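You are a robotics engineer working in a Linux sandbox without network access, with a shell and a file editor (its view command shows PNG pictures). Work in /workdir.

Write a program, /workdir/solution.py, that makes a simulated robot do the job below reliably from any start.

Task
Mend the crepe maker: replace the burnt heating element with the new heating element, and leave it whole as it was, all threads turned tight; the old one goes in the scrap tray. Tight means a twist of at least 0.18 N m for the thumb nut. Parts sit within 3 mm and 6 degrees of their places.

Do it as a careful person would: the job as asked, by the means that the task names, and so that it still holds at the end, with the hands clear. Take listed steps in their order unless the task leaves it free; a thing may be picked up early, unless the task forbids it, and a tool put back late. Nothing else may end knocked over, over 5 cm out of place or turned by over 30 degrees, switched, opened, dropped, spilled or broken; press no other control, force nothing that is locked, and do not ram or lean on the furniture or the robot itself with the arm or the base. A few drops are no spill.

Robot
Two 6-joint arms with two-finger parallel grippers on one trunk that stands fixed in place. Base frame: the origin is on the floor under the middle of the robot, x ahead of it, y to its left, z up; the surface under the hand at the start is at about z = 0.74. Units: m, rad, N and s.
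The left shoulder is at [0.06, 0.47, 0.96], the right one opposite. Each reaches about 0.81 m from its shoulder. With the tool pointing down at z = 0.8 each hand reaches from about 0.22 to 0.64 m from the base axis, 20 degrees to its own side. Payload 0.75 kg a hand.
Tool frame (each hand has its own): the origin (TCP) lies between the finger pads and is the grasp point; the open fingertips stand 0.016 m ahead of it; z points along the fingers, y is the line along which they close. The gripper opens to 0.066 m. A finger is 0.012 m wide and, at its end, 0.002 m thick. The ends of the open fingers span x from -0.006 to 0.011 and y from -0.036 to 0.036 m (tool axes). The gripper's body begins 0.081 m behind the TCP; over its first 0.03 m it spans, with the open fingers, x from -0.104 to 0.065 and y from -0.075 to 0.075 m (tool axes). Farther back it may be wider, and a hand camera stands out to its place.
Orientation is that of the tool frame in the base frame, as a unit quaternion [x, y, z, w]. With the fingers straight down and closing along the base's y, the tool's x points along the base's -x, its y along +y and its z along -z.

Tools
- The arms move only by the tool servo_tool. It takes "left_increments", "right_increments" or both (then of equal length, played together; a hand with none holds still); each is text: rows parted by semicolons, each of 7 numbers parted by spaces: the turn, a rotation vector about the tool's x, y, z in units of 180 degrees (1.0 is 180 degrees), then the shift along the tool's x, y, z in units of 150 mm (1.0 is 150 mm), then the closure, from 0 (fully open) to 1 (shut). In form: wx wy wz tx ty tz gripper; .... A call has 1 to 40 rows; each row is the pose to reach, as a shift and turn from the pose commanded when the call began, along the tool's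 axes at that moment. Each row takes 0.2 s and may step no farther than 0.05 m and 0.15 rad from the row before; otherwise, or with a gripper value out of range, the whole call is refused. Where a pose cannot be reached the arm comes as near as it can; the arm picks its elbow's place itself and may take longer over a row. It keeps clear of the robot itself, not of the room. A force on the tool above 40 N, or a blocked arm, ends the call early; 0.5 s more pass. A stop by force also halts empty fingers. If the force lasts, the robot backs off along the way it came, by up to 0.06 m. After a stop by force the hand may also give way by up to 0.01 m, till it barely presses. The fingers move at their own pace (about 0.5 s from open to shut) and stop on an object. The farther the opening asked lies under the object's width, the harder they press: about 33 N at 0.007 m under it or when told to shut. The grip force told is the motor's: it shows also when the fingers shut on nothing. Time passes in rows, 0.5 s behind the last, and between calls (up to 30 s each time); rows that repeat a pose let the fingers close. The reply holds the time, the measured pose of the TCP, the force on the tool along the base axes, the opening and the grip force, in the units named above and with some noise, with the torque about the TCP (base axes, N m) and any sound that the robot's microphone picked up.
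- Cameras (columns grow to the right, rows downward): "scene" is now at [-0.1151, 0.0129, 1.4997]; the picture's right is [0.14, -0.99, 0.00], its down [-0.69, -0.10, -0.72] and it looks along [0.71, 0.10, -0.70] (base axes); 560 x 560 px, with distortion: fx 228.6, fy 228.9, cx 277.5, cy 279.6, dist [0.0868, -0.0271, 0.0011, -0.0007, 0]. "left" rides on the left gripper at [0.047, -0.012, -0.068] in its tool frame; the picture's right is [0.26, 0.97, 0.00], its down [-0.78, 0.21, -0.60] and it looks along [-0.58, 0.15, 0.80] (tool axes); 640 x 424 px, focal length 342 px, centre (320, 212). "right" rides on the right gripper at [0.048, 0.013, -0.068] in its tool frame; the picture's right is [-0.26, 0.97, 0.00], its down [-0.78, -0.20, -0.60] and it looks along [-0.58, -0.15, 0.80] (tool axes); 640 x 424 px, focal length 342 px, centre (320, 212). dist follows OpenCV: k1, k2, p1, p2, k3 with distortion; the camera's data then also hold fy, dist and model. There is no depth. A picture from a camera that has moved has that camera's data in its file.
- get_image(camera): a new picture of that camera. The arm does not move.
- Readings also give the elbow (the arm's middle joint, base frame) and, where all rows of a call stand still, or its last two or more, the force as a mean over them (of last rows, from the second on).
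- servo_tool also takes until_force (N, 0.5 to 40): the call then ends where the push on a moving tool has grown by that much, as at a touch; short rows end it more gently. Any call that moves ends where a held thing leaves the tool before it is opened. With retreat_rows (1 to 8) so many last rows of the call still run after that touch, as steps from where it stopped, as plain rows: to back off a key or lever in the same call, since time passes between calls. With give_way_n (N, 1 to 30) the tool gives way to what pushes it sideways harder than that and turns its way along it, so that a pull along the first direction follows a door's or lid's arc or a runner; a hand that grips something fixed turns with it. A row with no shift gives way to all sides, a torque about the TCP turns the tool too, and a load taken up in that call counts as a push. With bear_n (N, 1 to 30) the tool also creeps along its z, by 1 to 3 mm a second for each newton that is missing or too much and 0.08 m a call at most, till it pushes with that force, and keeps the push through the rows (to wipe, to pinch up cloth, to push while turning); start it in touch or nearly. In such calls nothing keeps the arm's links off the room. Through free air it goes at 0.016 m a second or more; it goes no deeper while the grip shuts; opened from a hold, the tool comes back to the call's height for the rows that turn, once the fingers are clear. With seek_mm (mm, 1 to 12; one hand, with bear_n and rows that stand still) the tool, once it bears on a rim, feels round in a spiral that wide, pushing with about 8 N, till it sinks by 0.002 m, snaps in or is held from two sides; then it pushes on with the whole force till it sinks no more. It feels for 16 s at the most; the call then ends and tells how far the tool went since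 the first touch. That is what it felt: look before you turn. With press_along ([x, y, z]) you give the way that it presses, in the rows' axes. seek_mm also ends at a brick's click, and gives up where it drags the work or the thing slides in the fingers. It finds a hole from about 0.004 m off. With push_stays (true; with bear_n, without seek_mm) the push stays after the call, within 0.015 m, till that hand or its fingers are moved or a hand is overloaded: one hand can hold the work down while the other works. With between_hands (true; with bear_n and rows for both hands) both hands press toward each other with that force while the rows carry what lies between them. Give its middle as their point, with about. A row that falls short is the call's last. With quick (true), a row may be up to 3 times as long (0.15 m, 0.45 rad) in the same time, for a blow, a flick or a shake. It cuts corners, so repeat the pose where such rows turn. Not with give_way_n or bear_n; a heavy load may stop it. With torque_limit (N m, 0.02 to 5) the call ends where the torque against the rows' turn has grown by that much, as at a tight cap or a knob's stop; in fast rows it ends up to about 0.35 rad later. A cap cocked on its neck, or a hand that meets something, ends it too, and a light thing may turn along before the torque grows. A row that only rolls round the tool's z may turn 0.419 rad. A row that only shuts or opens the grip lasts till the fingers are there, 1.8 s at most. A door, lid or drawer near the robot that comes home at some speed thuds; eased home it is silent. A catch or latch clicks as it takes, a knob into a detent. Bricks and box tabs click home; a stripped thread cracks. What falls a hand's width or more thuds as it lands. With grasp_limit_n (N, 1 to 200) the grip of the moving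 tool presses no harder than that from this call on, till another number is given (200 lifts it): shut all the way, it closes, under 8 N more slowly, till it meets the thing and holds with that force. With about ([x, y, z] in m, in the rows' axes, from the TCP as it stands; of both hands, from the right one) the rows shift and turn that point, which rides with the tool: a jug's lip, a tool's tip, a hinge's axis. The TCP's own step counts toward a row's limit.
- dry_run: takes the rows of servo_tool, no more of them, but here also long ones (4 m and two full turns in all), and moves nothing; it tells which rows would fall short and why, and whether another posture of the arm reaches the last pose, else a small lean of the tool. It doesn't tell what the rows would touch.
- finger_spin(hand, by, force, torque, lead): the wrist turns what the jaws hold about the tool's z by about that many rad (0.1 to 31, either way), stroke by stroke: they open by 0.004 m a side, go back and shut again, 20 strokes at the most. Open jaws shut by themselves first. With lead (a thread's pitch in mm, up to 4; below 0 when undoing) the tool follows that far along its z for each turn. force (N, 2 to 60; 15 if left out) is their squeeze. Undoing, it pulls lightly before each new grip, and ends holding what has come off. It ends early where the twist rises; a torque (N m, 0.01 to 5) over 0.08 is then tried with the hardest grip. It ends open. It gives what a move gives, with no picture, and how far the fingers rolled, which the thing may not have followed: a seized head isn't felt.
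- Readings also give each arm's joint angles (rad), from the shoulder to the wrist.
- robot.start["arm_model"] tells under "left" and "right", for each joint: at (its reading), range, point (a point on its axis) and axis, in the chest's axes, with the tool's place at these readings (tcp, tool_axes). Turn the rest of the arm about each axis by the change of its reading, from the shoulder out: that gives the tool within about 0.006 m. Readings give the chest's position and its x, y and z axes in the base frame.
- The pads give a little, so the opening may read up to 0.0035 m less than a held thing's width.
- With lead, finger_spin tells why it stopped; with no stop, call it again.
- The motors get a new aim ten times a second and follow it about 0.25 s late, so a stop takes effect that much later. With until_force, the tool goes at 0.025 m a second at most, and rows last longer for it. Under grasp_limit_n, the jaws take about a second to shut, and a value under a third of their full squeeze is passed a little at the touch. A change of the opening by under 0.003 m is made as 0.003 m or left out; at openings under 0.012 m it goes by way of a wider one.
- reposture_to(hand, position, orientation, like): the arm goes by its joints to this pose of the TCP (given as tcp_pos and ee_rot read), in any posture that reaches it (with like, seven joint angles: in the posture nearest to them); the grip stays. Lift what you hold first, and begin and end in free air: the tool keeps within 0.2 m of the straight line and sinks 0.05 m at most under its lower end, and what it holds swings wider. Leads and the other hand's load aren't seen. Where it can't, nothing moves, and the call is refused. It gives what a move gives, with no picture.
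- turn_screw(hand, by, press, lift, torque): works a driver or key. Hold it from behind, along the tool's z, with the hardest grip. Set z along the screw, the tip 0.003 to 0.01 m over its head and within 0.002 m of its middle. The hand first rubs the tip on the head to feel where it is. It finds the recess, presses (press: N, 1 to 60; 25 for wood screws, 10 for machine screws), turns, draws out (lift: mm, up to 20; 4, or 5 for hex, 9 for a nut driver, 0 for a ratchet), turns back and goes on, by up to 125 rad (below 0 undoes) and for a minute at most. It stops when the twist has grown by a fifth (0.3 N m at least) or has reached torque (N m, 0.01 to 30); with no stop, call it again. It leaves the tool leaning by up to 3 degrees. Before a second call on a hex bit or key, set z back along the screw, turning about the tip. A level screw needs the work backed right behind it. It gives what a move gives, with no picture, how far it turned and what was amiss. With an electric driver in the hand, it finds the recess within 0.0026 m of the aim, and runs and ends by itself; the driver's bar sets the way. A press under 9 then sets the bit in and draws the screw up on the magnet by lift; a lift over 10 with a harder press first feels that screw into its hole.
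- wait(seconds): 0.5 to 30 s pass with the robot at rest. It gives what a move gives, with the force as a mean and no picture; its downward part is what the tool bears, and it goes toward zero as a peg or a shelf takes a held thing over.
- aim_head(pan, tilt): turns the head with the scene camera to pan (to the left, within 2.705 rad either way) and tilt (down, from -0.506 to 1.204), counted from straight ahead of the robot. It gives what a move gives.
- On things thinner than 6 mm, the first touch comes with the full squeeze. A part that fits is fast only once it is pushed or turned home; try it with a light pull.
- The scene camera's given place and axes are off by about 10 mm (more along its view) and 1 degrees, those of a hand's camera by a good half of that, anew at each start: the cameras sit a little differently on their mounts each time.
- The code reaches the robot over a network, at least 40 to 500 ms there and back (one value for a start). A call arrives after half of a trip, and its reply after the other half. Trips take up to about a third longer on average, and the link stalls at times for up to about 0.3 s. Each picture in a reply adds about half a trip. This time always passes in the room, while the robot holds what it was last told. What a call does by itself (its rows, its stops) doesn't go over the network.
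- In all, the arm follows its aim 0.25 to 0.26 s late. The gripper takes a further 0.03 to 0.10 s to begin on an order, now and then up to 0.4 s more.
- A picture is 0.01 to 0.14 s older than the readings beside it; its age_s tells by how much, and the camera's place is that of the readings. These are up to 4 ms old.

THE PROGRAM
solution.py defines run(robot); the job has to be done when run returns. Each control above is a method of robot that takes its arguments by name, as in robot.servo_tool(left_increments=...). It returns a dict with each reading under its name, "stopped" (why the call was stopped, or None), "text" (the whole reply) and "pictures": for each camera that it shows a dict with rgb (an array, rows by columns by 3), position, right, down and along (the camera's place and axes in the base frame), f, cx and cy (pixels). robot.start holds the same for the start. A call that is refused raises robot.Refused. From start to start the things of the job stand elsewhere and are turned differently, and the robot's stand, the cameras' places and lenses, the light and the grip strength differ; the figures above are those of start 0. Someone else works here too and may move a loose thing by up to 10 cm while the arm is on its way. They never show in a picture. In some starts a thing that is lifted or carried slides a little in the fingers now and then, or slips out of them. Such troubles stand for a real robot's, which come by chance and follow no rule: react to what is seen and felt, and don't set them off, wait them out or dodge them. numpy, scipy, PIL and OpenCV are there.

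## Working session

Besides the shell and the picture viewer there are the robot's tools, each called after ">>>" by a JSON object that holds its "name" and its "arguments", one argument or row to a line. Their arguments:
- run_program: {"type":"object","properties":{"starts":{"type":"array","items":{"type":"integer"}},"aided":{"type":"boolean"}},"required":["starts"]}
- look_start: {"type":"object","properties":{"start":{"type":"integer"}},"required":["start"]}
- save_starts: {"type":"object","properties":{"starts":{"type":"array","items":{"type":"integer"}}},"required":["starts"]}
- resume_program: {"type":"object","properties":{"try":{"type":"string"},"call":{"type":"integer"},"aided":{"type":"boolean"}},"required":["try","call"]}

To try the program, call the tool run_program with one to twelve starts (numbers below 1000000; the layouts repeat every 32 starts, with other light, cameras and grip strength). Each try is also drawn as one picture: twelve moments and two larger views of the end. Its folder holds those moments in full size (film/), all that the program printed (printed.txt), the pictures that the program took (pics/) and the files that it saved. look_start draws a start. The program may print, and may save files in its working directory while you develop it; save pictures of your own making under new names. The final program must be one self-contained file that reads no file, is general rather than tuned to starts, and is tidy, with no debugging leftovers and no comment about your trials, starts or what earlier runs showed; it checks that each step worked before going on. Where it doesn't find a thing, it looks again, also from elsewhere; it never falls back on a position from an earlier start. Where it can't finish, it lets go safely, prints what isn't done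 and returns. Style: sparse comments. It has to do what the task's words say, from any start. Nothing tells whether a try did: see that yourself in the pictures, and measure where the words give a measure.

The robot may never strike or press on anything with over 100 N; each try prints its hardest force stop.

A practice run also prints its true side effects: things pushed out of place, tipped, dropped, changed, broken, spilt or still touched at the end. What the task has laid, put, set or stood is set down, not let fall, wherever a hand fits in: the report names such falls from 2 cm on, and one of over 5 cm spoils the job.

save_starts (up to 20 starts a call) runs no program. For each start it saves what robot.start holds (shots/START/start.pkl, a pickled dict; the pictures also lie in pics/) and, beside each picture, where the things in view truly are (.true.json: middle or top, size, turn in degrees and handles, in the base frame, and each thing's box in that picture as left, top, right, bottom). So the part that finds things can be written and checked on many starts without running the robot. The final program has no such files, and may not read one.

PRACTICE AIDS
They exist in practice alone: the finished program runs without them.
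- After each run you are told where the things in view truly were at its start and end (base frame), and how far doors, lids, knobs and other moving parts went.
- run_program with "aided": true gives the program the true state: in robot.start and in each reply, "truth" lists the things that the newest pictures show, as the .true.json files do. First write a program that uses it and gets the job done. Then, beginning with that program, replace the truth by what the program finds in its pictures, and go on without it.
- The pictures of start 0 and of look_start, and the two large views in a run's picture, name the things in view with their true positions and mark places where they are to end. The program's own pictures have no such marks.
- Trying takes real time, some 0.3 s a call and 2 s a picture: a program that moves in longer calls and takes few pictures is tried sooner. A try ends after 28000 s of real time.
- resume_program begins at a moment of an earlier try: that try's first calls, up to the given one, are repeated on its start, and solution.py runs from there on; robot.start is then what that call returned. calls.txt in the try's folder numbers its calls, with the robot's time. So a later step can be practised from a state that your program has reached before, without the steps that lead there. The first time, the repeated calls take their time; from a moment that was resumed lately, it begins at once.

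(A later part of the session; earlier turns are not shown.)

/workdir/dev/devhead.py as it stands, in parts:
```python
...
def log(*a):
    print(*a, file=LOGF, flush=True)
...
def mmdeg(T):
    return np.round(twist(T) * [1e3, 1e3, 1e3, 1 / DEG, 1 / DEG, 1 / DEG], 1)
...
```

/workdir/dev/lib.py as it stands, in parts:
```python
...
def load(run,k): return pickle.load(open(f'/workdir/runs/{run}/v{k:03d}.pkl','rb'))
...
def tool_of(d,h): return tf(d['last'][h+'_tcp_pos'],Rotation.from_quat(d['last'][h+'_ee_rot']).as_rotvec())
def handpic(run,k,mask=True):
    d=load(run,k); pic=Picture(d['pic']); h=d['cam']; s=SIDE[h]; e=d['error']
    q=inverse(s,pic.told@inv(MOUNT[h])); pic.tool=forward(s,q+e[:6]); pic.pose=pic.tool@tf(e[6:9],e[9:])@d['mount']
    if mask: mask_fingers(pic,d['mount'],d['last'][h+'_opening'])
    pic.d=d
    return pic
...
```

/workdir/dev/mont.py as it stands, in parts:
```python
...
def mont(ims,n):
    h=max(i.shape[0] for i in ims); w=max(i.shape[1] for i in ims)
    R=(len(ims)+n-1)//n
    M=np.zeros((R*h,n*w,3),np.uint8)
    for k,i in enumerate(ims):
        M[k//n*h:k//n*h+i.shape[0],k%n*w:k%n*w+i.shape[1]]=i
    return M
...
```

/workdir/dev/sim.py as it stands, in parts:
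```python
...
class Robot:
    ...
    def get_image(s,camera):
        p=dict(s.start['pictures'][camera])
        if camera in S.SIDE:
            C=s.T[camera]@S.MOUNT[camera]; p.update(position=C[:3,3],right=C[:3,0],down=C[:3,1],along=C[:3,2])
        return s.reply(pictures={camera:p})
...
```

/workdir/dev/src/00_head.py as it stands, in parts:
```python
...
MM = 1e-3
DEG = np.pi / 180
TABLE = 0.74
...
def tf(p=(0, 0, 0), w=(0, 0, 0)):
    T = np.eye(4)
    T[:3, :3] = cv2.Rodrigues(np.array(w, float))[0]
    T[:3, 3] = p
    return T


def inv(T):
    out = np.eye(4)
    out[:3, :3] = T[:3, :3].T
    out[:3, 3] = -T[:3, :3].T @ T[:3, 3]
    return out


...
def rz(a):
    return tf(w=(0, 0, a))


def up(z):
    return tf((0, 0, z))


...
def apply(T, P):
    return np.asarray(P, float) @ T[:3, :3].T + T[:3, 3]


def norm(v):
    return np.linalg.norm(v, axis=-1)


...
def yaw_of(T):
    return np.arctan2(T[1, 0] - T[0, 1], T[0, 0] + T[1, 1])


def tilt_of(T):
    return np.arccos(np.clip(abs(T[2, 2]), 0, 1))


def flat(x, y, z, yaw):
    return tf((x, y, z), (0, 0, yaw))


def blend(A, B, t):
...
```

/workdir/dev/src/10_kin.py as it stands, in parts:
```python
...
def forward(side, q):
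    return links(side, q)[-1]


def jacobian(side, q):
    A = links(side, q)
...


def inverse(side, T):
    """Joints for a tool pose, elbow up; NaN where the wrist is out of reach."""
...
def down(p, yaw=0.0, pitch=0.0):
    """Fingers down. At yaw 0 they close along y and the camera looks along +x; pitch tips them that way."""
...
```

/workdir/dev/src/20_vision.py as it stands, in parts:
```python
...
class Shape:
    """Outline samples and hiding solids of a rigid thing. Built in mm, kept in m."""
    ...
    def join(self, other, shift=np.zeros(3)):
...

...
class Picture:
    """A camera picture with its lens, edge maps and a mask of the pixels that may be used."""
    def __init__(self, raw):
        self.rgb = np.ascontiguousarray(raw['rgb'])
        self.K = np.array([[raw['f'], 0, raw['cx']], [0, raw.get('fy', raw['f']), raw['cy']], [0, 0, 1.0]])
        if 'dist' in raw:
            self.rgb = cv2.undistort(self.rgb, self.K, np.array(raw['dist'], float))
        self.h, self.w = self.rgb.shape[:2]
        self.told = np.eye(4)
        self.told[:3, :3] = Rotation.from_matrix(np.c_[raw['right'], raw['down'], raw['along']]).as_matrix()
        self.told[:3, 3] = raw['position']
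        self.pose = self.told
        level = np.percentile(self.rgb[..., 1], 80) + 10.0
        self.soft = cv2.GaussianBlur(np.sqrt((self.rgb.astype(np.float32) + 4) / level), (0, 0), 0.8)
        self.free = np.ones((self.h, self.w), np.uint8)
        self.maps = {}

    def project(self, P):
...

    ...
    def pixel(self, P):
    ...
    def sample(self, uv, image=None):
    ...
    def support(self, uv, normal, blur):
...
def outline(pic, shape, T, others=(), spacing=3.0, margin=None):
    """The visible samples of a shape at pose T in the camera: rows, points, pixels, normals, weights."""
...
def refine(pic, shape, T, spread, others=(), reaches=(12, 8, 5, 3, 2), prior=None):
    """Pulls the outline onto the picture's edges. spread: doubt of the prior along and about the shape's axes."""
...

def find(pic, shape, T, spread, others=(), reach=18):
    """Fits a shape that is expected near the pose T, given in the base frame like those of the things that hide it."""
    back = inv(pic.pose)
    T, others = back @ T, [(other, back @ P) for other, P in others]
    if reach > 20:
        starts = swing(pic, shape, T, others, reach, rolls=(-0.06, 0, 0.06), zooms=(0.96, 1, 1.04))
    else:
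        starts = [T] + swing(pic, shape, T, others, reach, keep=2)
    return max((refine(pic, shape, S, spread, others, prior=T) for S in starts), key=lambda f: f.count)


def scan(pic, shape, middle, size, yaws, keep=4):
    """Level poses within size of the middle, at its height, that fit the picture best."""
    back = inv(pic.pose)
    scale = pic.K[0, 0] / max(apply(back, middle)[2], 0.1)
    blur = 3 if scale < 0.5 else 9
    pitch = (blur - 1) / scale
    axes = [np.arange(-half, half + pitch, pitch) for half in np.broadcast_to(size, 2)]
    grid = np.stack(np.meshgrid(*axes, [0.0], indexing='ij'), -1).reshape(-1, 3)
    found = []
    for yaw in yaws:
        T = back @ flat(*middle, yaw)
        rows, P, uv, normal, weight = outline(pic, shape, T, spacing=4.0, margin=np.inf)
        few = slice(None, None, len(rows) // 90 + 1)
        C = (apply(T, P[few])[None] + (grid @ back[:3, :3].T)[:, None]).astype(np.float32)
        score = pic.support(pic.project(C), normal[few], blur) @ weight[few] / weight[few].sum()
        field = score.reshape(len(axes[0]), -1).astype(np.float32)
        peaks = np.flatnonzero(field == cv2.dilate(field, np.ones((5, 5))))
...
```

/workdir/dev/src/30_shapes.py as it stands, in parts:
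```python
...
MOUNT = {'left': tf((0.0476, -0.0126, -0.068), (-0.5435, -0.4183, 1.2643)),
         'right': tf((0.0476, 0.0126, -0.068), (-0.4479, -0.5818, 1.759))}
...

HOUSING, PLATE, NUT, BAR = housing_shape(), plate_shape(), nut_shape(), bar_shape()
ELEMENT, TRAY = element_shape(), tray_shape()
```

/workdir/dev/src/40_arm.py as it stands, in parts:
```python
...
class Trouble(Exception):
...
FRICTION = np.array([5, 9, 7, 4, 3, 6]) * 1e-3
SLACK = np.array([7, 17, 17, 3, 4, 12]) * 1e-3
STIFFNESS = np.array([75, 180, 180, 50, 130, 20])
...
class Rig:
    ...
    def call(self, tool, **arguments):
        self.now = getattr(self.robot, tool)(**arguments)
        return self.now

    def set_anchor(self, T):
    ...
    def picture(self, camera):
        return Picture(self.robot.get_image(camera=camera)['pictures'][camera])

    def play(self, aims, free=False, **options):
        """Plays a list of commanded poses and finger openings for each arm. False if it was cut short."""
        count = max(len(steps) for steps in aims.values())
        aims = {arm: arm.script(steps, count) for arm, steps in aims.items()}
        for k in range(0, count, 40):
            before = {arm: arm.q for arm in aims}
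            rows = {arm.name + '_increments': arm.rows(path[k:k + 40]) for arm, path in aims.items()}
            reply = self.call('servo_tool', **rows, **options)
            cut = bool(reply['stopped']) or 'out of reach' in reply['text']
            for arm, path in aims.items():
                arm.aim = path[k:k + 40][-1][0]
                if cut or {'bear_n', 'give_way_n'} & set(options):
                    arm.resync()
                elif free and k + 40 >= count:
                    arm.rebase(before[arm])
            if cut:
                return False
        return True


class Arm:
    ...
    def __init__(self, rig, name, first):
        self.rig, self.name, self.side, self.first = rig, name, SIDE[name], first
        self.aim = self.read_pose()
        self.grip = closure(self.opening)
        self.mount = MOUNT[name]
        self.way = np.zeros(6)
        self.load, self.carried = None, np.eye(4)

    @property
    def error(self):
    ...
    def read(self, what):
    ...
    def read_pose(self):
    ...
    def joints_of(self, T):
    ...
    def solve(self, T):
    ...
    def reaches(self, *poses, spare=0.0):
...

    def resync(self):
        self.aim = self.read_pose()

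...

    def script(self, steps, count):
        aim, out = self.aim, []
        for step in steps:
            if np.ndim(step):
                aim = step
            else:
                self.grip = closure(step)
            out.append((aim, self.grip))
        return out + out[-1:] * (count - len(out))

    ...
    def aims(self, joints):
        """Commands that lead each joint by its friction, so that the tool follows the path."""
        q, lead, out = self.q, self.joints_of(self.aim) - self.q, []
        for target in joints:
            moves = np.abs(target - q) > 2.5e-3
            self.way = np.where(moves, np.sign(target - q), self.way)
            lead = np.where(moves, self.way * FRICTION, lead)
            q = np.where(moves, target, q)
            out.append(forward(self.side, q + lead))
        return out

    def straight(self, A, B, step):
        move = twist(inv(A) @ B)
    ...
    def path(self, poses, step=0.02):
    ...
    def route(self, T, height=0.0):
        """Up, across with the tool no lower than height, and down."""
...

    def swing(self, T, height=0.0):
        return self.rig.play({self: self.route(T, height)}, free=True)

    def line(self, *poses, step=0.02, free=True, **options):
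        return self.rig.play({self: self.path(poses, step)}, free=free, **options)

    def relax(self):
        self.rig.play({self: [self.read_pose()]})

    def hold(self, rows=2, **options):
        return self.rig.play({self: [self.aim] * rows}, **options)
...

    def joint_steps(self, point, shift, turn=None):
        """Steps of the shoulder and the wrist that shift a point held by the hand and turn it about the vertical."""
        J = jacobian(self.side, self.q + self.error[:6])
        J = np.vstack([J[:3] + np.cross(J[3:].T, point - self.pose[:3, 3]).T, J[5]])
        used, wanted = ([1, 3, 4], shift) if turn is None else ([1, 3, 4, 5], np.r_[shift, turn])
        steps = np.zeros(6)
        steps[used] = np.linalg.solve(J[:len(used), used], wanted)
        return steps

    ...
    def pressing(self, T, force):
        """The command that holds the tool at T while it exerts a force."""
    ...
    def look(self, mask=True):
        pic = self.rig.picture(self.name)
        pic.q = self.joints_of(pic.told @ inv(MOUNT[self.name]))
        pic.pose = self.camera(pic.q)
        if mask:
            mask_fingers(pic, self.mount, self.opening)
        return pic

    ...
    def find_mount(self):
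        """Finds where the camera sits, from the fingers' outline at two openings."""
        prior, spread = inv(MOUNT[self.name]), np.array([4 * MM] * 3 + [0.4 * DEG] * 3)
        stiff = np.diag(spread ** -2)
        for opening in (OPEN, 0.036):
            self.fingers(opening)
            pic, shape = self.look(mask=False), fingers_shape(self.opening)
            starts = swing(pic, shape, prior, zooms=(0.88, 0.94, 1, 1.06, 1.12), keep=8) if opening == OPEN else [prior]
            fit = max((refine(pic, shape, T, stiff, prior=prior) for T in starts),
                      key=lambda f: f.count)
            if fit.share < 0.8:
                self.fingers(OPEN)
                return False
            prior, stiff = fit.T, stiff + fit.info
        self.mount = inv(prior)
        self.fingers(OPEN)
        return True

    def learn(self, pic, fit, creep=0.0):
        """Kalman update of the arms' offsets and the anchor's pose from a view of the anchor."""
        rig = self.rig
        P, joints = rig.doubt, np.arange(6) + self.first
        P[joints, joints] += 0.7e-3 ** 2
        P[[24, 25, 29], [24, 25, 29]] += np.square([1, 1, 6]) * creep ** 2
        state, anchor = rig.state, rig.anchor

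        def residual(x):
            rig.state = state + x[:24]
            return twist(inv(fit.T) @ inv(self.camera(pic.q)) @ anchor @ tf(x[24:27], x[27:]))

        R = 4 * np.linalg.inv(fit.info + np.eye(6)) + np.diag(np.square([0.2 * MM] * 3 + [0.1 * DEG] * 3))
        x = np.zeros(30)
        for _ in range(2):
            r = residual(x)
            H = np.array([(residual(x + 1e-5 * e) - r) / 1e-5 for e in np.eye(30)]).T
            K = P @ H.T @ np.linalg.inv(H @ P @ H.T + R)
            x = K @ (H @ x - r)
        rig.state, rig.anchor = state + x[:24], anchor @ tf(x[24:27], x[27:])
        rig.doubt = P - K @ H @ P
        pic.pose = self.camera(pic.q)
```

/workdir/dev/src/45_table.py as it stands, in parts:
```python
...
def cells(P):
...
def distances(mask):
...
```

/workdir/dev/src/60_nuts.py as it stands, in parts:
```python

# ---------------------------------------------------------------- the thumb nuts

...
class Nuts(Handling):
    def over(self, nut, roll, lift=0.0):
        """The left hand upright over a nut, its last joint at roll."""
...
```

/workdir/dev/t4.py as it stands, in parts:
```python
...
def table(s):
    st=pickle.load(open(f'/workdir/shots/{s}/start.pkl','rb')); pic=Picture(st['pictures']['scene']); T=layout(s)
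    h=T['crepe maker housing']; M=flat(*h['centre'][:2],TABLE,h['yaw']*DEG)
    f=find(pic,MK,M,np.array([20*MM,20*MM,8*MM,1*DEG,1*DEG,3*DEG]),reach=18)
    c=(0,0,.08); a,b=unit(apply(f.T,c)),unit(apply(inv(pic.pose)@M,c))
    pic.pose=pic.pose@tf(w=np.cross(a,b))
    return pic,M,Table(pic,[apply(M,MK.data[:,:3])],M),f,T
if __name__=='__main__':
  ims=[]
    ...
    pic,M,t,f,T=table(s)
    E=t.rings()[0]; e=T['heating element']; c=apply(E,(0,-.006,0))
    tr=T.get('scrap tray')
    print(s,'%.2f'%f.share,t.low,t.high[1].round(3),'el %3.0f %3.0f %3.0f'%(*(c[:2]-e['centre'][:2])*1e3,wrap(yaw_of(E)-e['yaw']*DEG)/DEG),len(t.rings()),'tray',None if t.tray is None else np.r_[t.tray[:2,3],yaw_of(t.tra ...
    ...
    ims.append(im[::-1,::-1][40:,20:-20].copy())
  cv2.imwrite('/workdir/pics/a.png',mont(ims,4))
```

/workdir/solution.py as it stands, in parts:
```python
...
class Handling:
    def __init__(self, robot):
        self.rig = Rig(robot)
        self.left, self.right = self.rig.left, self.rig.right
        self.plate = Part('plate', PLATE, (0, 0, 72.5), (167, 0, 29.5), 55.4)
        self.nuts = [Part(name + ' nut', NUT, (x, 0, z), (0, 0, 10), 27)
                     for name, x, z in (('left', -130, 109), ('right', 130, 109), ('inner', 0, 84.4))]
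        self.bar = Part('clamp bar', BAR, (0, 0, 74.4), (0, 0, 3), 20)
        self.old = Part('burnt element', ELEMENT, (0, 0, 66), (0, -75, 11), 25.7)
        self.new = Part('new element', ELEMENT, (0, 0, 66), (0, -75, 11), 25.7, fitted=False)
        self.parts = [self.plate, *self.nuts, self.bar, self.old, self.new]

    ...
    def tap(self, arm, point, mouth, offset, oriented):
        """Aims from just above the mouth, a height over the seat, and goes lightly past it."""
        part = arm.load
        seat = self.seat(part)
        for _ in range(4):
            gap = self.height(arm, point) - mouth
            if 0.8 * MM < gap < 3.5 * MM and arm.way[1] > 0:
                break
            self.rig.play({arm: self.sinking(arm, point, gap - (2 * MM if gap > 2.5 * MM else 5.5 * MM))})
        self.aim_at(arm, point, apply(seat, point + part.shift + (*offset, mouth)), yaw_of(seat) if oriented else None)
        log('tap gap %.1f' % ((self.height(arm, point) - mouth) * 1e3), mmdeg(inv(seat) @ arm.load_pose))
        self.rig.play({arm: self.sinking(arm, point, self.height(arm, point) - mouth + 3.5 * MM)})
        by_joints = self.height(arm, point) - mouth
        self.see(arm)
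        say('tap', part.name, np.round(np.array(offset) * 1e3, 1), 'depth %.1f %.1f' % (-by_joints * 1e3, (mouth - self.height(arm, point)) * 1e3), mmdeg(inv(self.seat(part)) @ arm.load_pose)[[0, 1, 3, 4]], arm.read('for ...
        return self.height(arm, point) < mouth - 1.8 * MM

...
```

```bash
cd /workdir/dev; cp -r src src_v2; python3 - <<'EOF'
p='src/20_vision.py'; s=open(p).read()
a=s.index("def find(pic")
s=s[:a]+'''def find(pic, shape, T, spread, others=(), reach=18):
    """Fits a shape that is expected near the pose T, given in the base frame like those of the things that hide it."""
    back = inv(pic.pose)
    T, others = back @ T, [(other, back @ P) for other, P in others]
    steps = np.arange(-(reach // 40), reach // 40 + 1)
    starts = [T] + swing(pic, shape, T, others, reach, 0.06 * steps, 1 + 0.045 * steps, keep=len(steps) + 1)
    return max((refine(pic, shape, S, spread, others, prior=T) for S in starts), key=lambda f: f.count)


def scan(pic, shape, middle, size, yaws, blur, keep=5):
    """Level poses within size of the middle, at its height, that fit the picture best."""
    back = inv(pic.pose)
    pitch = (blur - 1) * max(apply(back, middle)[2], 0.1) / pic.K[0, 0]
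    axes = [np.arange(-half, half + pitch, pitch) for half in np.broadcast_to(size, 2)]
    grid = np.stack(np.meshgrid(*axes, [0.0], indexing='ij'), -1).reshape(-1, 3)
    found = []
    for yaw in yaws:
        T = back @ flat(*middle, yaw)
        rows, P, uv, normal, weight = outline(pic, shape, T, spacing=4.0, margin=np.inf)
        few = slice(None, None, len(rows) // 90 + 1)
        C = (apply(T, P[few])[None] + (grid @ back[:3, :3].T)[:, None]).astype(np.float32)
        score = pic.support(pic.project(C), normal[few], blur) @ weight[few] / weight[few].sum()
        field = score.reshape(len(axes[0]), -1).astype(np.float32)
        peaks = np.flatnonzero(field == cv2.dilate(field, np.ones((5, 5))))
        found += [(score[k], flat(*(middle + grid[k]), yaw)) for k in peaks[np.argsort(-score[peaks])[:keep]]]
    return [T for _, T in sorted(found, key=lambda f: -f[0])[:keep]]
'''
open(p,'w').write(s)

p='src/30_shapes.py'; s=open(p).read()
s=s.replace('''HOUSING, PLATE, NUT, BAR''','''def patch(x, y0, y1):
    """Points that cover a rectangle on the table."""
    axes = [np.linspace(a, b, int((b - a) / 18) + 2) for a, b in ((-x, x), (y0, y1))]
    return np.stack(np.meshgrid(*axes, [0.0]), -1).reshape(-1, 3) * MM


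def hoops(*radii):
    angles = [np.linspace(0, 2 * np.pi, int(r / 2.5) + 2)[1:] for r in radii]
    return np.vstack([r * MM * np.c_[np.cos(a), np.sin(a), 0 * a] for r, a in zip(radii, angles)])


HOUSING, PLATE, NUT, BAR''')
open(p,'w').write(s)

p='src/40_arm.py'; s=open(p).read()
s=s.replace("SLACK = np.array([7, 17, 17, 3, 4, 12]) * 1e-3","SLACK = np.array([0, 20, 0, 0, 0, 6]) * 1e-3")
s=s.replace('''        return Picture(self.robot.get_image(camera=camera)['pictures'][camera])
''','''        return Picture(self.call('get_image', camera=camera)['pictures'][camera])
''')
s=s.replace('''        self.now = getattr(self.robot, tool)(**arguments)
        return self.now
''','''        self.now = {**self.now, **getattr(self.robot, tool)(**arguments)}
        return self.now
''')
s=s.replace('''                if cut or {'bear_n', 'give_way_n'} & set(options):
                    arm.resync()
                elif free and k + 40 >= count:
                    arm.rebase(before[arm])
            if cut:
                return False
        return True
''','''                if cut:
                    arm.aim = arm.read_pose()
                elif free and k + 40 >= count:
                    arm.rebase(before[arm])
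            for arm in aims:
                arm.check_load()
            if cut:
                return False
        return True

    def move(self, aims, free=False):
        if not self.play(aims, free):
            raise Trouble('a move was cut short (%s)' % (self.now['stopped'] or 'out of reach'))

    def ease(self, *arms):
        """Stops pressing."""
        self.play({arm: [blend(arm.aim, arm.read_pose(), t) for t in (0.5, 1)] for arm in arms})
''')
s=s.replace('''        self.load, self.carried = None, np.eye(4)
''','''        self.load, self.carried = None, np.eye(4)
        self.views = 0
''')
a=s.index("    def resync(self):"); b=s.index("    def script(")
s=s[:a]+'''    def check_load(self):
        part = self.load
        if part and self.grip == 1 and self.opening < part.width - 0.006:
            part.pose, part.astray, self.load = self.load_pose, True, None
            raise Trouble('the %s has slipped out of the fingers' % part.name)

    def sag(self, q):
        """How far the joints have to be led to bear the load."""
        return jacobian(self.side, q)[2] * self.load.weight / STIFFNESS if self.load and self.load.weight else 0.0

    def lead(self):
        return self.joints_of(self.aim) - self.q - self.sag(self.q)

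    def rebase(self, before):
        """After a move through free air the command can only be a friction's breadth from the joints."""
        q, lead = self.q, np.clip(self.lead(), -1.4 * FRICTION, 1.4 * FRICTION)
        self.aim = forward(self.side, q + self.sag(q) + np.where(np.abs(q - before) > 0.012, self.way * FRICTION, lead))

'''+s[b:]
s=s.replace('''        q, lead, out = self.q, self.joints_of(self.aim) - self.q, []
''','''        q, lead, out = self.q, np.clip(self.lead(), -2 * FRICTION, 2 * FRICTION), []
''').replace("out.append(forward(self.side, q + lead))\n        return out\n\n    def straight","out.append(forward(self.side, q + lead + self.sag(q)))\n        return out\n\n    def straight")
a=s.index("    def swing(self, T"); b=s.index("    def joint_steps(")
s=s[:a]+'''    def swing(self, T, height=0.0):
        self.rig.move({self: self.route(T, height)}, free=True)

    def line(self, *poses, step=0.02, free=True):
        self.rig.move({self: self.path(poses, step)}, free)

    def fingers(self, opening):
        self.rig.play({self: [opening]})

'''+s[b:]
s=s.replace('''        pic.q = self.joints_of(pic.told @ inv(MOUNT[self.name]))
''','''        pic.q = self.q
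''')
s=s.replace('''        rig.doubt = P - K @ H @ P
''','''        rig.doubt = P - K @ H @ P
        self.views += 1
''')
s=s.replace('''            fit = max((refine(pic, shape, T, stiff, prior=prior) for T in starts),
                      key=lambda f: f.count)
''','''            fit = max((refine(pic, shape, T, stiff, prior=prior) for T in starts), key=lambda f: f.count)
            log('mount %.2f' % fit.share, mmdeg(MOUNT[self.name] @ fit.T))
''')
s=s.replace('''        self.told = np.eye(4)''','''XXX''')
open(p,'w').write(s)
p='src/20_vision.py'; s=open(p).read()
s=s.replace('''        self.told = np.eye(4)
        self.told[:3, :3] = Rotation.from_matrix(np.c_[raw['right'], raw['down'], raw['along']]).as_matrix()
        self.told[:3, 3] = raw['position']
        self.pose = self.told
''','''        self.pose = tf(raw['position'], Rotation.from_matrix(np.c_[raw['right'], raw['down'], raw['along']]).as_rotvec())
''')
open(p,'w').write(s)
p='lib.py'; s=open(p).read()
s=s.replace("q=inverse(s,pic.told@inv(MOUNT[h]))","q=inverse(s,tool_of(d,h))")
open(p,'w').write(s)
EOF
cat > src/50_handling.py <<'EOF'


# ---------------------------------------------------------------- the parts, and where they can be held and laid

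PAD = np.array([0.0026, 0, 0.016])
CLEAR = TABLE + 0.19
HAND_BOXES = np.array([[(-104, -75, -160), (70, 75, -81)], [(-35, -60, -81), (75, 60, -45)],
                       [(-22, -50, -45), (20, 50, 16)]]) * MM
HAND_RIM = np.array([(x, y, -0.09) for x in (-0.104, -0.02, 0.07) for y in (-0.075, 0, 0.075)])
MAKER_FOOT = patch(147, -117, 117)


def tips(p, yaw=0.0, pitch=0.0):
    return down(p, yaw, pitch) @ tf(-PAD)


def raised(T):
    return up(max(0.0, CLEAR - T[2, 3])) @ T


class Part:
    """A part: its seat in the maker, the spot and width at which it is held (mm), and the room it needs on the table."""

    def __init__(self, name, shape, foot, seat=(0, 0, 0), spot=(0, 0, 0), width=0.0, alike=1, pitches=(0,), weight=0.0):
        self.name, self.shape, self.foot, self.weight = name, shape, foot, weight
        self.seat, self.spot, self.width = tf(np.array(seat) * MM), np.array(spot) * MM, width * MM
        self.turns = [rz(2 * np.pi * k / alike) for k in range(alike)]
        self.grips = [tips(self.spot, yaw, pitch) for pitch in pitches for yaw in (0, np.pi)[:2 if alike == 1 else 1]]
        self.pose, self.park = None, None
        self.fitted, self.astray = True, False


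class Planner:
    def __init__(self, robot):
        self.rig = Rig(robot)
        self.arms = self.left, self.right = self.rig.left, self.rig.right
        self.plate = Part('plate', PLATE, np.vstack([hoops(20, 50, 80, 109), patch(177, -35, 35)]), (0, 0, 72.5),
                          (167, 0, 29.5), 55.4, weight=5.2)
        self.nuts = [Part(name + ' thumb nut', NUT, hoops(14, 32), (x, 0, z), (0, 0, 10), 27, alike=12)
                     for name, x, z in (('left', -130, 109), ('right', 130, 109), ('inner', 0, 84.4))]
        self.bar = Part('clamp bar', BAR, np.vstack([patch(80, -10, 10), patch(15, -28, 28)]), (0, 0, 74.4), (0, 0, 3),
                        20, alike=2)
        self.old, self.new = (Part(name + ' element', ELEMENT, np.vstack([hoops(74), patch(20, -105, -47)]), (0, 0, 66),
                                   (0, -75, 11), 25.7, pitches=(0, 0.2, 0.35, 0.5, 0.6, 0.7)) for name in ('burnt', 'new'))
        self.tray = Part('scrap tray', TRAY, patch(110, -108, 108), alike=4)
        self.new.fitted = self.tray.fitted = False
        self.parts = [self.plate, self.new, self.old, self.bar, *self.nuts, self.tray]
        self.whole, self.open = (self.maker([self.plate, *self.nuts[:2]]).data[::5, :3], HOUSING.data[::3, :3])
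        self.table, self.home = None, None

    def seat(self, part):
        return self.rig.anchor @ part.seat

    def maker(self, parts=None):
        shape = Shape().join(HOUSING)
        for part in parts or [p for p in self.parts if p.fitted]:
            shape.join(part.shape, part.seat[:3, 3])
        return shape

    def lying(self, *besides):
        return [p for p in self.parts if not p.fitted and p.pose is not None and p not in besides
                and all(arm.load is not p for arm in self.arms)]

    def can(self, arm, T, spare=1.0, near=None):
        """Whether a hand can come down to T, clear of the table's other things and of the points near."""
        if not arm.reaches(T, raised(T), spare=spare) or self.table.room[cells(apply(T, HAND_RIM))].min() < 0.012 * spare:
            return False
        P = apply(inv(T), np.zeros((0, 3)) if near is None else near)
        return not any(((P > lo - 0.012 * spare) & (P < hi + 0.012 * spare)).all(1).any() for lo, hi in HAND_BOXES)

    def holdable(self, arm, part, P, grip, spare=1.0, M=None):
        """Of the poses that are all the same as P for this part, the one that suits the wrist best, or None."""
        near = apply(self.rig.anchor if M is None else M, self.whole)
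        poses = sorted((P @ turn for turn in part.turns), key=lambda Q: abs(np.nan_to_num(arm.solve(Q @ grip)[5])))
        return next((Q for Q in poses if self.can(arm, Q @ grip, spare, near)), None)

    def grips_at(self, arm, part, P, grips=None, spare=1.0, M=None):
        return [G for G in (part.grips if grips is None else grips) if self.holdable(arm, part, P, G, spare, M) is not None]

    def handle_grip(self, arm, *places, M=None, spare=1.0):
        """How a hand can hold its handle of the plate at all of these places, or None."""
        near = apply(self.rig.anchor if M is None else M, self.open)
        near = near[near[:, 2] > TABLE + 0.03]
        for pitch in (0.2, 0.35, 0.5, 0.62):
            grip = tips(self.plate.spot * (-arm.side, 1, 1), np.pi * (arm.side < 0), pitch)
            if all(self.can(arm, P @ grip, spare, near if P[2, 3] < TABLE + 0.03 else None) for P in places):
                return grip
        return None

    def room_beside(self, taken):
        mask = np.zeros(GRID.shape[:2], bool)
        mask[cells(np.vstack(taken))] = True
        return np.minimum(distances(mask), self.table.room)

    def free_places(self, foot, near, yaws, taken, gap=0.016, overhang=-0.005, reach=0.4):
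        """Level poses at which a footprint is clear of the points taken, the nearest and the first yaws first."""
        room, middles = self.room_beside(taken), GRID[::3, ::3].reshape(-1, 3)
        middles = middles[(norm(middles[:, :2] - near) < reach) & self.table.over(middles)]
        found = []
        for k, yaw in enumerate(yaws):
            P = middles[:, None] + apply(rz(yaw), foot)
            free = middles[self.table.over(P, overhang).all(1) & (room[cells(P)].min(1) > gap)]
            found += [(cost + 0.004 * k, *p, yaw) for cost, p in zip(norm(free[:, :2] - near), free)]
        return (flat(*row[1:]) for row in sorted(found))

    def plate_park(self, M, spare=1.0):
        """Where both hands can set the plate down, to the right of the maker at M."""
        seat = M @ self.plate.seat
        if any(self.handle_grip(arm, seat, M=M, spare=spare) is None for arm in self.arms):
            return None
        taken = [apply(M, MAKER_FOOT)] + [apply(p.pose, p.foot) for p in self.lying(self.plate, self.new)]
        places = self.free_places(self.plate.foot, (self.table.low[0] + 0.12, M[1, 3] - 0.44),
                                  np.array([-90, -82, -98, -74, -106]) * DEG, taken, overhang=0.004, reach=0.15)
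        return next((P for P in places if all(self.handle_grip(arm, seat, P, M=M, spare=spare) is not None
                                              for arm in self.arms)), None)

    def parks(self, M, spare=1.0):
        """Places for all parts that still have to be laid aside while the maker stands at M, or None."""
        found, beside = {}, apply(M, (-0.2, 0, 0))[:2]
        if self.plate.fitted:
            found[self.plate] = self.plate_park(M, spare)
            if found[self.plate] is None:
                return None
        for part in (self.new, self.old, self.bar, *self.nuts):
            if part.park is None or part.fitted:
                others = {**{p: p.pose for p in self.lying(self.new if self.new.park is None else None)}, **found}
                taken = [apply(M, MAKER_FOOT)] + [apply(P, p.foot) for p, P in others.items()]
                yaws = np.array([-90, 90, 0, 180, -45, 135, 45, -135][:8 // len(part.turns) or 1]) * DEG
                found[part] = next((P for P in self.free_places(part.foot, beside, yaws, taken)
                                    if self.grips_at(self.left, part, P, part.grips[:2], spare, M)), None)
                if found[part] is None:
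                    return None
        return found

    def workable(self, M, spare):
        nuts = [tips((M @ nut.seat)[:3, 3], yaw_of(M)) for nut in self.nuts]
        return all(self.can(self.left, T, spare) for T in nuts) and self.parks(M, spare) is not None

    def bench(self):
        """The pose of the maker, before the left arm, that leaves the most leeway for the work."""
        taken = [apply(p.pose, p.foot) for p in self.lying()]
        yaws = np.array([-97, -90, -104]) * DEG
        for spare in (1.4, 1.0, 0.6):
            places = self.free_places(MAKER_FOOT, (self.table.low[0] + 0.14, 0.26), yaws, taken, 0.01, 0.008, 0.12)
            for M in list(places)[:150:5]:
                if self.workable(M, spare):
                    return M
        raise Trouble('there is no room to work on the maker')
EOF
cat > t6.py <<'EOF'
from t4 import *
import types
def job_for(s,cls=None):
    pic,M,t,f,T=table(s)
    st=pickle.load(open(f'/workdir/shots/{s}/start.pkl','rb'))
    j=(cls or Planner)(types.SimpleNamespace(start=st)); j.rig.anchor=M; j.table=t
    x0=round(t.low[0]/.05)*.05
    m=np.zeros(GRID.shape[:2],bool); g=GRID
    m|=(g[...,0]>x0+.385)&(np.abs(g[...,1]-(M[1,3]+.02))<.26)
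    m|=(t.room==0)&(g[...,1]>t.high[1]-.25)&(g[...,0]>x0+.36)
    m|=norm(g[...,:2]-(x0+.44,t.high[1]-.17))<.055
    t.room=distances(m)
    e=T['heating element']; j.new.pose=flat(*e['centre'][:2],TABLE,e['yaw']*DEG)@tf((0,.006,0))
    j.tray.pose=flat(x0+.35,round((t.low[1]+.38)/.05)*.05-.02+(.0),TABLE,0) if s!=18 else flat(.479,-.107,TABLE,0)
    if 'scrap tray' in T: j.tray.pose=flat(*T['scrap tray']['centre'][:2],TABLE,0)
    return j,M,pic
if __name__=='__main__':
  ims=[]
  for s in range(32):
    j,M,pic=job_for(s); t0=time.time()
    now=j.workable(M,.6); t1=time.time()
    try: B=j.bench()
    except Trouble: B=None
    t2=time.time()
    im=pic.sample(pic.pixel(GRID),pic.rgb)[...,::-1].copy()//2; im[j.table.room==0]=(155,0,0); im[~j.table.over(GRID)]//=3
    im[cells(apply(j.tray.pose,j.tray.foot))]=(0,0,255)
    if B is not None:
        sp=next(x for x in (1.4,1,.6) if j.workable(B,x)); P=j.parks(B,sp); im[cells(apply(B,MAKER_FOOT))]=255
        for (p,Q),c in zip(P.items(),((0,255,255),(0,255,0),(255,0,255),(255,255,0),(0,160,255),(0,160,255),(0,160,255))): im[cells(apply(Q,p.foot))]=c
        print(s,now,'%.1f %.1f'%(t1-t0,t2-t1),sp,B[:2,3],round(yaw_of(B)/DEG),'plate',P[j.plate][:2,3],round(yaw_of(P[j.plate])/DEG),[round(float(tilt_of(j.handle_grip(a,B@j.plate.seat,P[j.plate],M=B,spare=sp))),2) for a in j.arms])
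    else: print(s,'none',t2-t1)
    im=cv2.resize(im[::-1,::-1][70:180,40:-100],None,fx=1.6,fy=1.6,interpolation=cv2.INTER_NEAREST); cv2.putText(im,str(s),(3,14),0,.5,(0,255,255)); ims.append(im)
  cv2.imwrite('/workdir/pics/a.png',mont(ims,4))
EOF
mv src/60_nuts.py src_v2/60_nuts.keep; python3 t6.py
```

```text
0 False 0.0 0.3 1.4 [0.385 0.265] -97 plate [ 0.355 -0.17 ] -90 [0.2, 0.5]
1 False 0.0 1.4 1 [0.46 0.25] -104 plate [ 0.415 -0.185] -90 [0.35, 0.5]
2 False 0.0 0.5 1.4 [0.385 0.265] -97 plate [ 0.355 -0.17 ] -90 [0.2, 0.5]
3 False 0.0 0.2 1.4 [0.385 0.265] -97 plate [ 0.355 -0.17 ] -90 [0.2, 0.5]
4 False 0.0 0.9 1 [0.475 0.265] -104 plate [ 0.415 -0.125] -74 [0.2, 0.62]
5 False 0.0 0.3 1.4 [0.385 0.265] -97 plate [ 0.355 -0.17 ] -90 [0.2, 0.5]
6 False 0.0 0.3 1.4 [0.43  0.265] -97 plate [ 0.4  -0.17] -90 [0.2, 0.62]
7 none 0.36344361305236816
8 False 0.0 3.3 1.4 [0.385 0.22 ] -90 plate [ 0.355 -0.215] -90 [0.35, 0.5]
9 False 0.0 0.3 1.4 [0.385 0.265] -97 plate [ 0.37 -0.17] -90 [0.2, 0.5]
10 False 0.0 0.8 1.4 [0.385 0.235] -97 plate [ 0.355 -0.2  ] -90 [0.2, 0.5]
11 False 0.0 0.3 1.4 [0.43  0.265] -97 plate [ 0.4  -0.17] -90 [0.2, 0.62]
12 False 0.0 4.1 1 [0.4   0.205] -90 plate [ 0.37  -0.215] -82 [0.2, 0.35]
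13 False 0.0 7.2 0.6 [0.4  0.19] -104 plate [ 0.37  -0.245] -90 [0.35, 0.2]
14 False 0.0 0.2 1.4 [0.385 0.265] -97 plate [ 0.355 -0.17 ] -90 [0.2, 0.5]
15 False 0.0 1.3 1 [0.445 0.265] -97 plate [ 0.415 -0.17 ] -90 [0.2, 0.62]
16 False 0.0 3.0 1 [0.43 0.19] -97 plate [ 0.415 -0.26 ] -82 [0.5, 0.35]
17 False 0.0 0.8 1.4 [0.43  0.235] -97 plate [ 0.4 -0.2] -90 [0.35, 0.5]
18 none 1.5456840991973877
19 False 0.0 0.3 1.4 [0.385 0.265] -97 plate [ 0.355 -0.17 ] -90 [0.2, 0.5]
20 False 0.0 0.2 1.4 [0.385 0.265] -97 plate [ 0.355 -0.17 ] -90 [0.2, 0.5]
21 False 0.0 0.3 1.4 [0.49  0.235] -104 plate [ 0.46  -0.215] -82 [0.5, 0.62]
22 False 0.0 0.3 1.4 [0.37  0.265] -97 plate [ 0.355 -0.17 ] -90 [0.2, 0.5]
23 True 0.2 0.4 1.4 [0.385 0.265] -97 plate [ 0.355 -0.17 ] -90 [0.2, 0.5]
24 False 0.0 0.3 1.4 [0.43  0.265] -97 plate [ 0.4  -0.17] -90 [0.2, 0.62]
25 False 0.0 0.2 1.4 [0.385 0.265] -97 plate [ 0.355 -0.17 ] -90 [0.2, 0.5]
26 False 0.0 4.9 1 [0.355 0.235] -90 plate [ 0.355 -0.2  ] -90 [0.2, 0.35]
27 False 0.0 0.3 1.4 [0.385 0.265] -97 plate [ 0.355 -0.17 ] -90 [0.2, 0.5]
28 False 0.0 0.4 1.4 [0.385 0.265] -97 plate [ 0.355 -0.17 ] -90 [0.2, 0.5]
29 False 0.0 0.3 1.4 [0.385 0.265] -97 plate [ 0.355 -0.17 ] -90 [0.2, 0.5]
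30 True 0.3 0.2 1.4 [0.385 0.265] -97 plate [ 0.355 -0.17 ] -90 [0.2, 0.5]
31 False 0.0 0.4 0.6 [0.505 0.25 ] -104 plate [ 0.46  -0.185] -90 [0.35, 0.62]
```

View /workdir/pics/a.png

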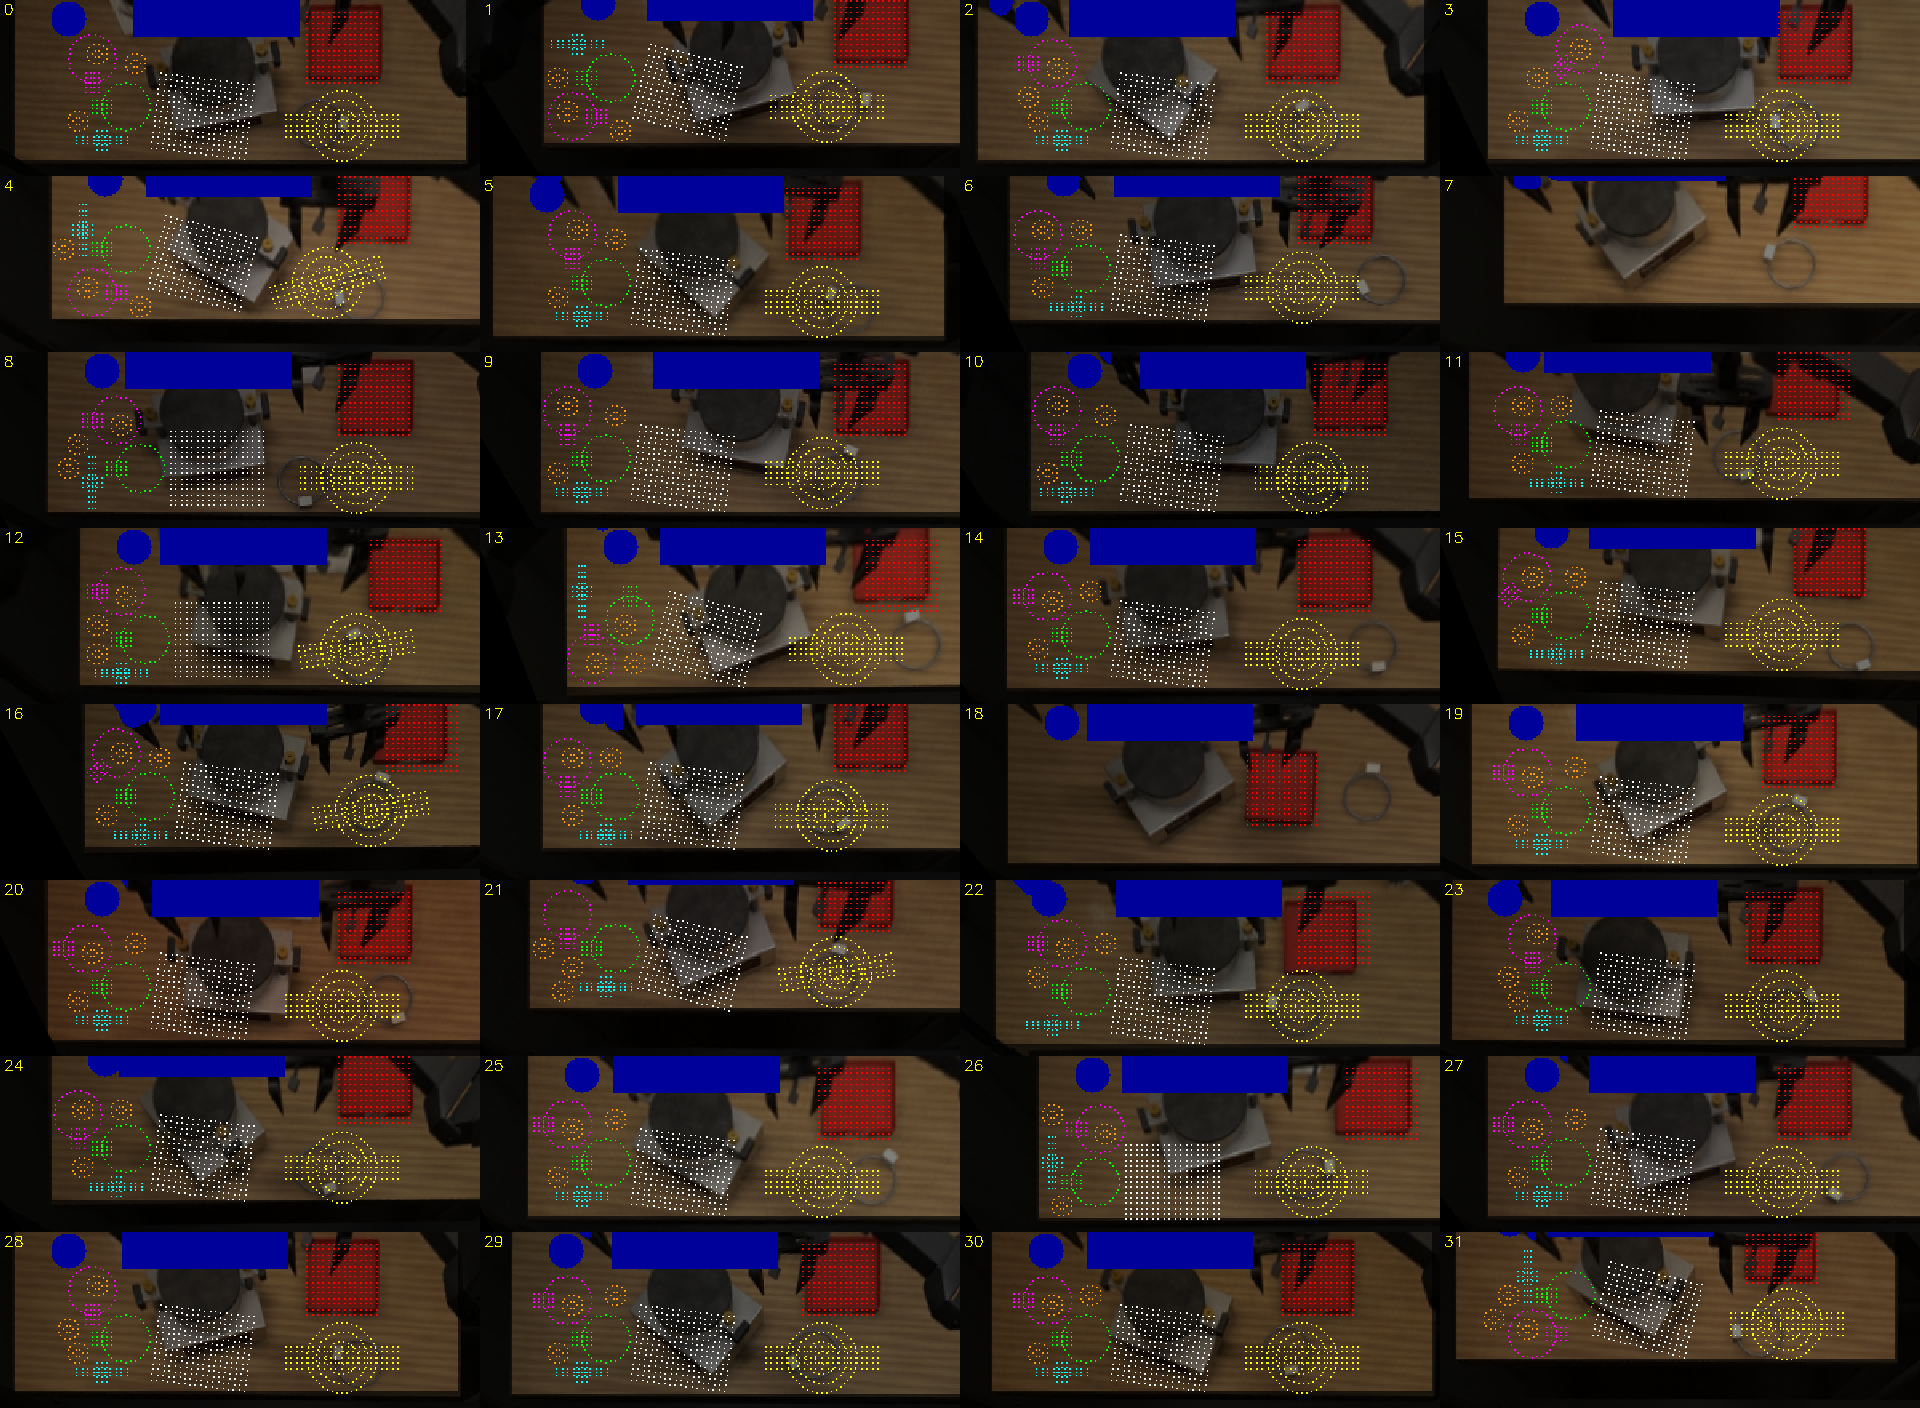

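```bash
cd /workdir/dev; python3 - <<'EOF'
p='src/50_handling.py'; s=open(p).read()
s=s.replace("for pitch in (0.2, 0.35, 0.5, 0.62):","for pitch in (0.2, 0.35, 0.5, 0.62, 0.72):")
s=s.replace("near = apply(self.rig.anchor if M is None else M, self.whole)","near = apply(self.rig.anchor if M is None else M, self.open if part in (self.bar, self.nuts[2]) else self.whole)")
s=s.replace("np.array([-90, -82, -98, -74, -106]) * DEG, taken, overhang=0.004, reach=0.15)","np.array([-90, -82, -98, -74, -106]) * DEG, taken, 0.014, 0.012, 0.15)")
s=s.replace("self.free_places(part.foot, beside, yaws, taken)","self.free_places(part.foot, beside, yaws, taken, 0.01 + 0.006 * spare)")
s=s.replace("def free_places(self, foot, near, yaws, taken, gap=0.016, overhang=-0.005, reach=0.4):","def free_places(self, foot, near, yaws, taken, gap, overhang=0.0, reach=0.4):")
a=s.index("    def bench(self):")
s=s[:a]+'''    def bench(self):
        """A pose of the maker, before the left arm, that leaves leeway for the work."""
        front, left = self.table.low[0], self.table.high[1]
        near = (front + 0.14 - 0.2 * max(0, front - 0.25), np.clip(left - 0.46, 0.19, 0.235))
        taken = [apply(p.pose, p.foot) for p in self.lying()]
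        places = list(self.free_places(MAKER_FOOT, near, np.array([-97, -90, -104]) * DEG, taken, 0.01, 0.018, 0.1))
        for spare in (1.3, 0.9, 0.5):
            for M in places[:4] + places[4:100:8]:
                if self.workable(M, spare):
                    return M
        return None
'''
open(p,'w').write(s)
EOF
cat > t7.py <<'EOF'
from t6 import *
rng=np.random.default_rng(0)
for s in range(32):
    j,M,pic=job_for(s); t0=time.time(); B=j.bench(); t1=time.time()
    if B is None: print(s,'none'); continue
    sp=next(x for x in (1.3,.9,.5) if j.workable(B,x)); P=j.plate_park(B,sp)
    Ms=[tf((*rng.normal(0,.012,2),0))@B@rz(rng.normal(0,4*DEG)) for _ in range(10)]
    print(s,j.table.low[0].round(2),j.table.high[1].round(2),'%.1f'%(t1-t0),sp,B[:2,3],round(yaw_of(B)/DEG),P[:2,3],round(yaw_of(P)/DEG),[round(float(tilt_of(j.handle_grip(a,B@j.plate.seat,P,M=B,spare=sp))),2) for a in j.arms],sum(j.workable(m,.6) for m in Ms),sum(j.plate_park(m,.6) is not None for m in Ms),j.workable(M,.6))
EOF
python3 t7.py
```

```text
0 0.25 0.85 0.3 1.3 [0.385 0.235] -97 [ 0.355 -0.2  ] -90 [0.2, 0.35] 10 10 False
1 0.3 0.7 0.3 1.3 [0.43  0.235] -97 [ 0.415 -0.2  ] -82 [0.35, 0.5] 10 10 False
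2 0.25 0.84 0.4 1.3 [0.385 0.235] -97 [ 0.355 -0.2  ] -90 [0.2, 0.35] 10 10 False
3 0.25 0.75 0.2 1.3 [0.385 0.235] -97 [ 0.355 -0.2  ] -90 [0.2, 0.35] 10 10 False
4 0.3 0.74 0.2 1.3 [0.43  0.235] -97 [ 0.415 -0.2  ] -82 [0.35, 0.5] 10 10 False
5 0.25 0.86 0.3 1.3 [0.385 0.235] -97 [ 0.355 -0.2  ] -90 [0.2, 0.35] 10 10 False
6 0.3 0.74 0.3 1.3 [0.43  0.235] -97 [ 0.415 -0.2  ] -82 [0.35, 0.5] 10 10 False
7 0.35 0.7 1.5 0.9 [0.475 0.235] -97 [ 0.46 -0.2 ] -82 [0.35, 0.62] 7 10 False
8 0.25 0.75 0.4 1.3 [0.385 0.235] -97 [ 0.355 -0.2  ] -90 [0.2, 0.35] 10 10 True
9 0.25 0.71 0.2 1.3 [0.385 0.235] -97 [ 0.355 -0.2  ] -90 [0.2, 0.35] 10 10 False
10 0.25 0.68 0.2 1.3 [0.385 0.22 ] -97 [ 0.355 -0.215] -90 [0.35, 0.35] 10 10 False
11 0.29 0.81 0.2 1.3 [0.415 0.235] -97 [ 0.415 -0.2  ] -82 [0.35, 0.5] 10 10 False
12 0.26 0.65 0.3 1.3 [0.4  0.19] -97 [ 0.355 -0.26 ] -90 [0.5, 0.2] 10 10 False
13 0.25 0.63 0.3 1.3 [0.385 0.19 ] -97 [ 0.37  -0.245] -82 [0.35, 0.2] 10 10 False
14 0.25 0.75 0.3 1.3 [0.385 0.235] -97 [ 0.355 -0.2  ] -90 [0.2, 0.35] 10 10 True
15 0.3 0.72 0.2 1.3 [0.43  0.235] -97 [ 0.415 -0.2  ] -82 [0.35, 0.5] 10 10 False
16 0.3 0.63 0.3 1.3 [0.43 0.19] -97 [ 0.4  -0.26] -82 [0.5, 0.35] 8 10 False
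17 0.3 0.7 0.3 1.3 [0.43  0.235] -97 [ 0.415 -0.2  ] -82 [0.35, 0.5] 10 10 False
18 0.25 0.75 0.3 1.3 [0.385 0.235] -97 [ 0.355 -0.35 ] -74 [0.72, 0.35] 5 5 False
19 0.25 0.8 0.3 1.3 [0.385 0.235] -97 [ 0.355 -0.2  ] -90 [0.2, 0.35] 10 10 False
20 0.25 0.75 0.2 1.3 [0.385 0.235] -97 [ 0.355 -0.2  ] -90 [0.2, 0.35] 10 10 False
21 0.35 0.74 0.4 1.3 [0.475 0.235] -97 [ 0.46  -0.215] -82 [0.5, 0.62] 10 10 False
22 0.24 0.79 0.2 1.3 [0.37  0.235] -97 [ 0.355 -0.2  ] -90 [0.2, 0.35] 10 10 False
23 0.25 0.86 0.3 1.3 [0.385 0.235] -97 [ 0.355 -0.2  ] -90 [0.2, 0.35] 10 10 True
24 0.3 0.74 0.2 1.3 [0.43  0.235] -97 [ 0.415 -0.2  ] -82 [0.35, 0.5] 10 10 False
25 0.25 0.75 0.3 1.3 [0.385 0.235] -97 [ 0.355 -0.2  ] -90 [0.2, 0.35] 10 10 False
26 0.24 0.65 0.3 1.3 [0.385 0.19 ] -97 [ 0.355 -0.245] -82 [0.35, 0.2] 10 10 False
27 0.25 0.75 0.2 1.3 [0.385 0.235] -97 [ 0.355 -0.2  ] -90 [0.2, 0.35] 10 10 False
28 0.25 0.85 0.3 1.3 [0.385 0.235] -97 [ 0.355 -0.2  ] -90 [0.2, 0.35] 10 10 False
29 0.24 0.8 0.3 1.3 [0.385 0.235] -97 [ 0.355 -0.2  ] -90 [0.2, 0.35] 10 10 False
30 0.25 0.8 0.3 1.3 [0.385 0.235] -97 [ 0.355 -0.2  ] -90 [0.2, 0.35] 10 10 True
31 0.35 0.85 0.4 1.3 [0.475 0.235] -97 [ 0.46  -0.215] -82 [0.5, 0.62] 10 10 False
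```

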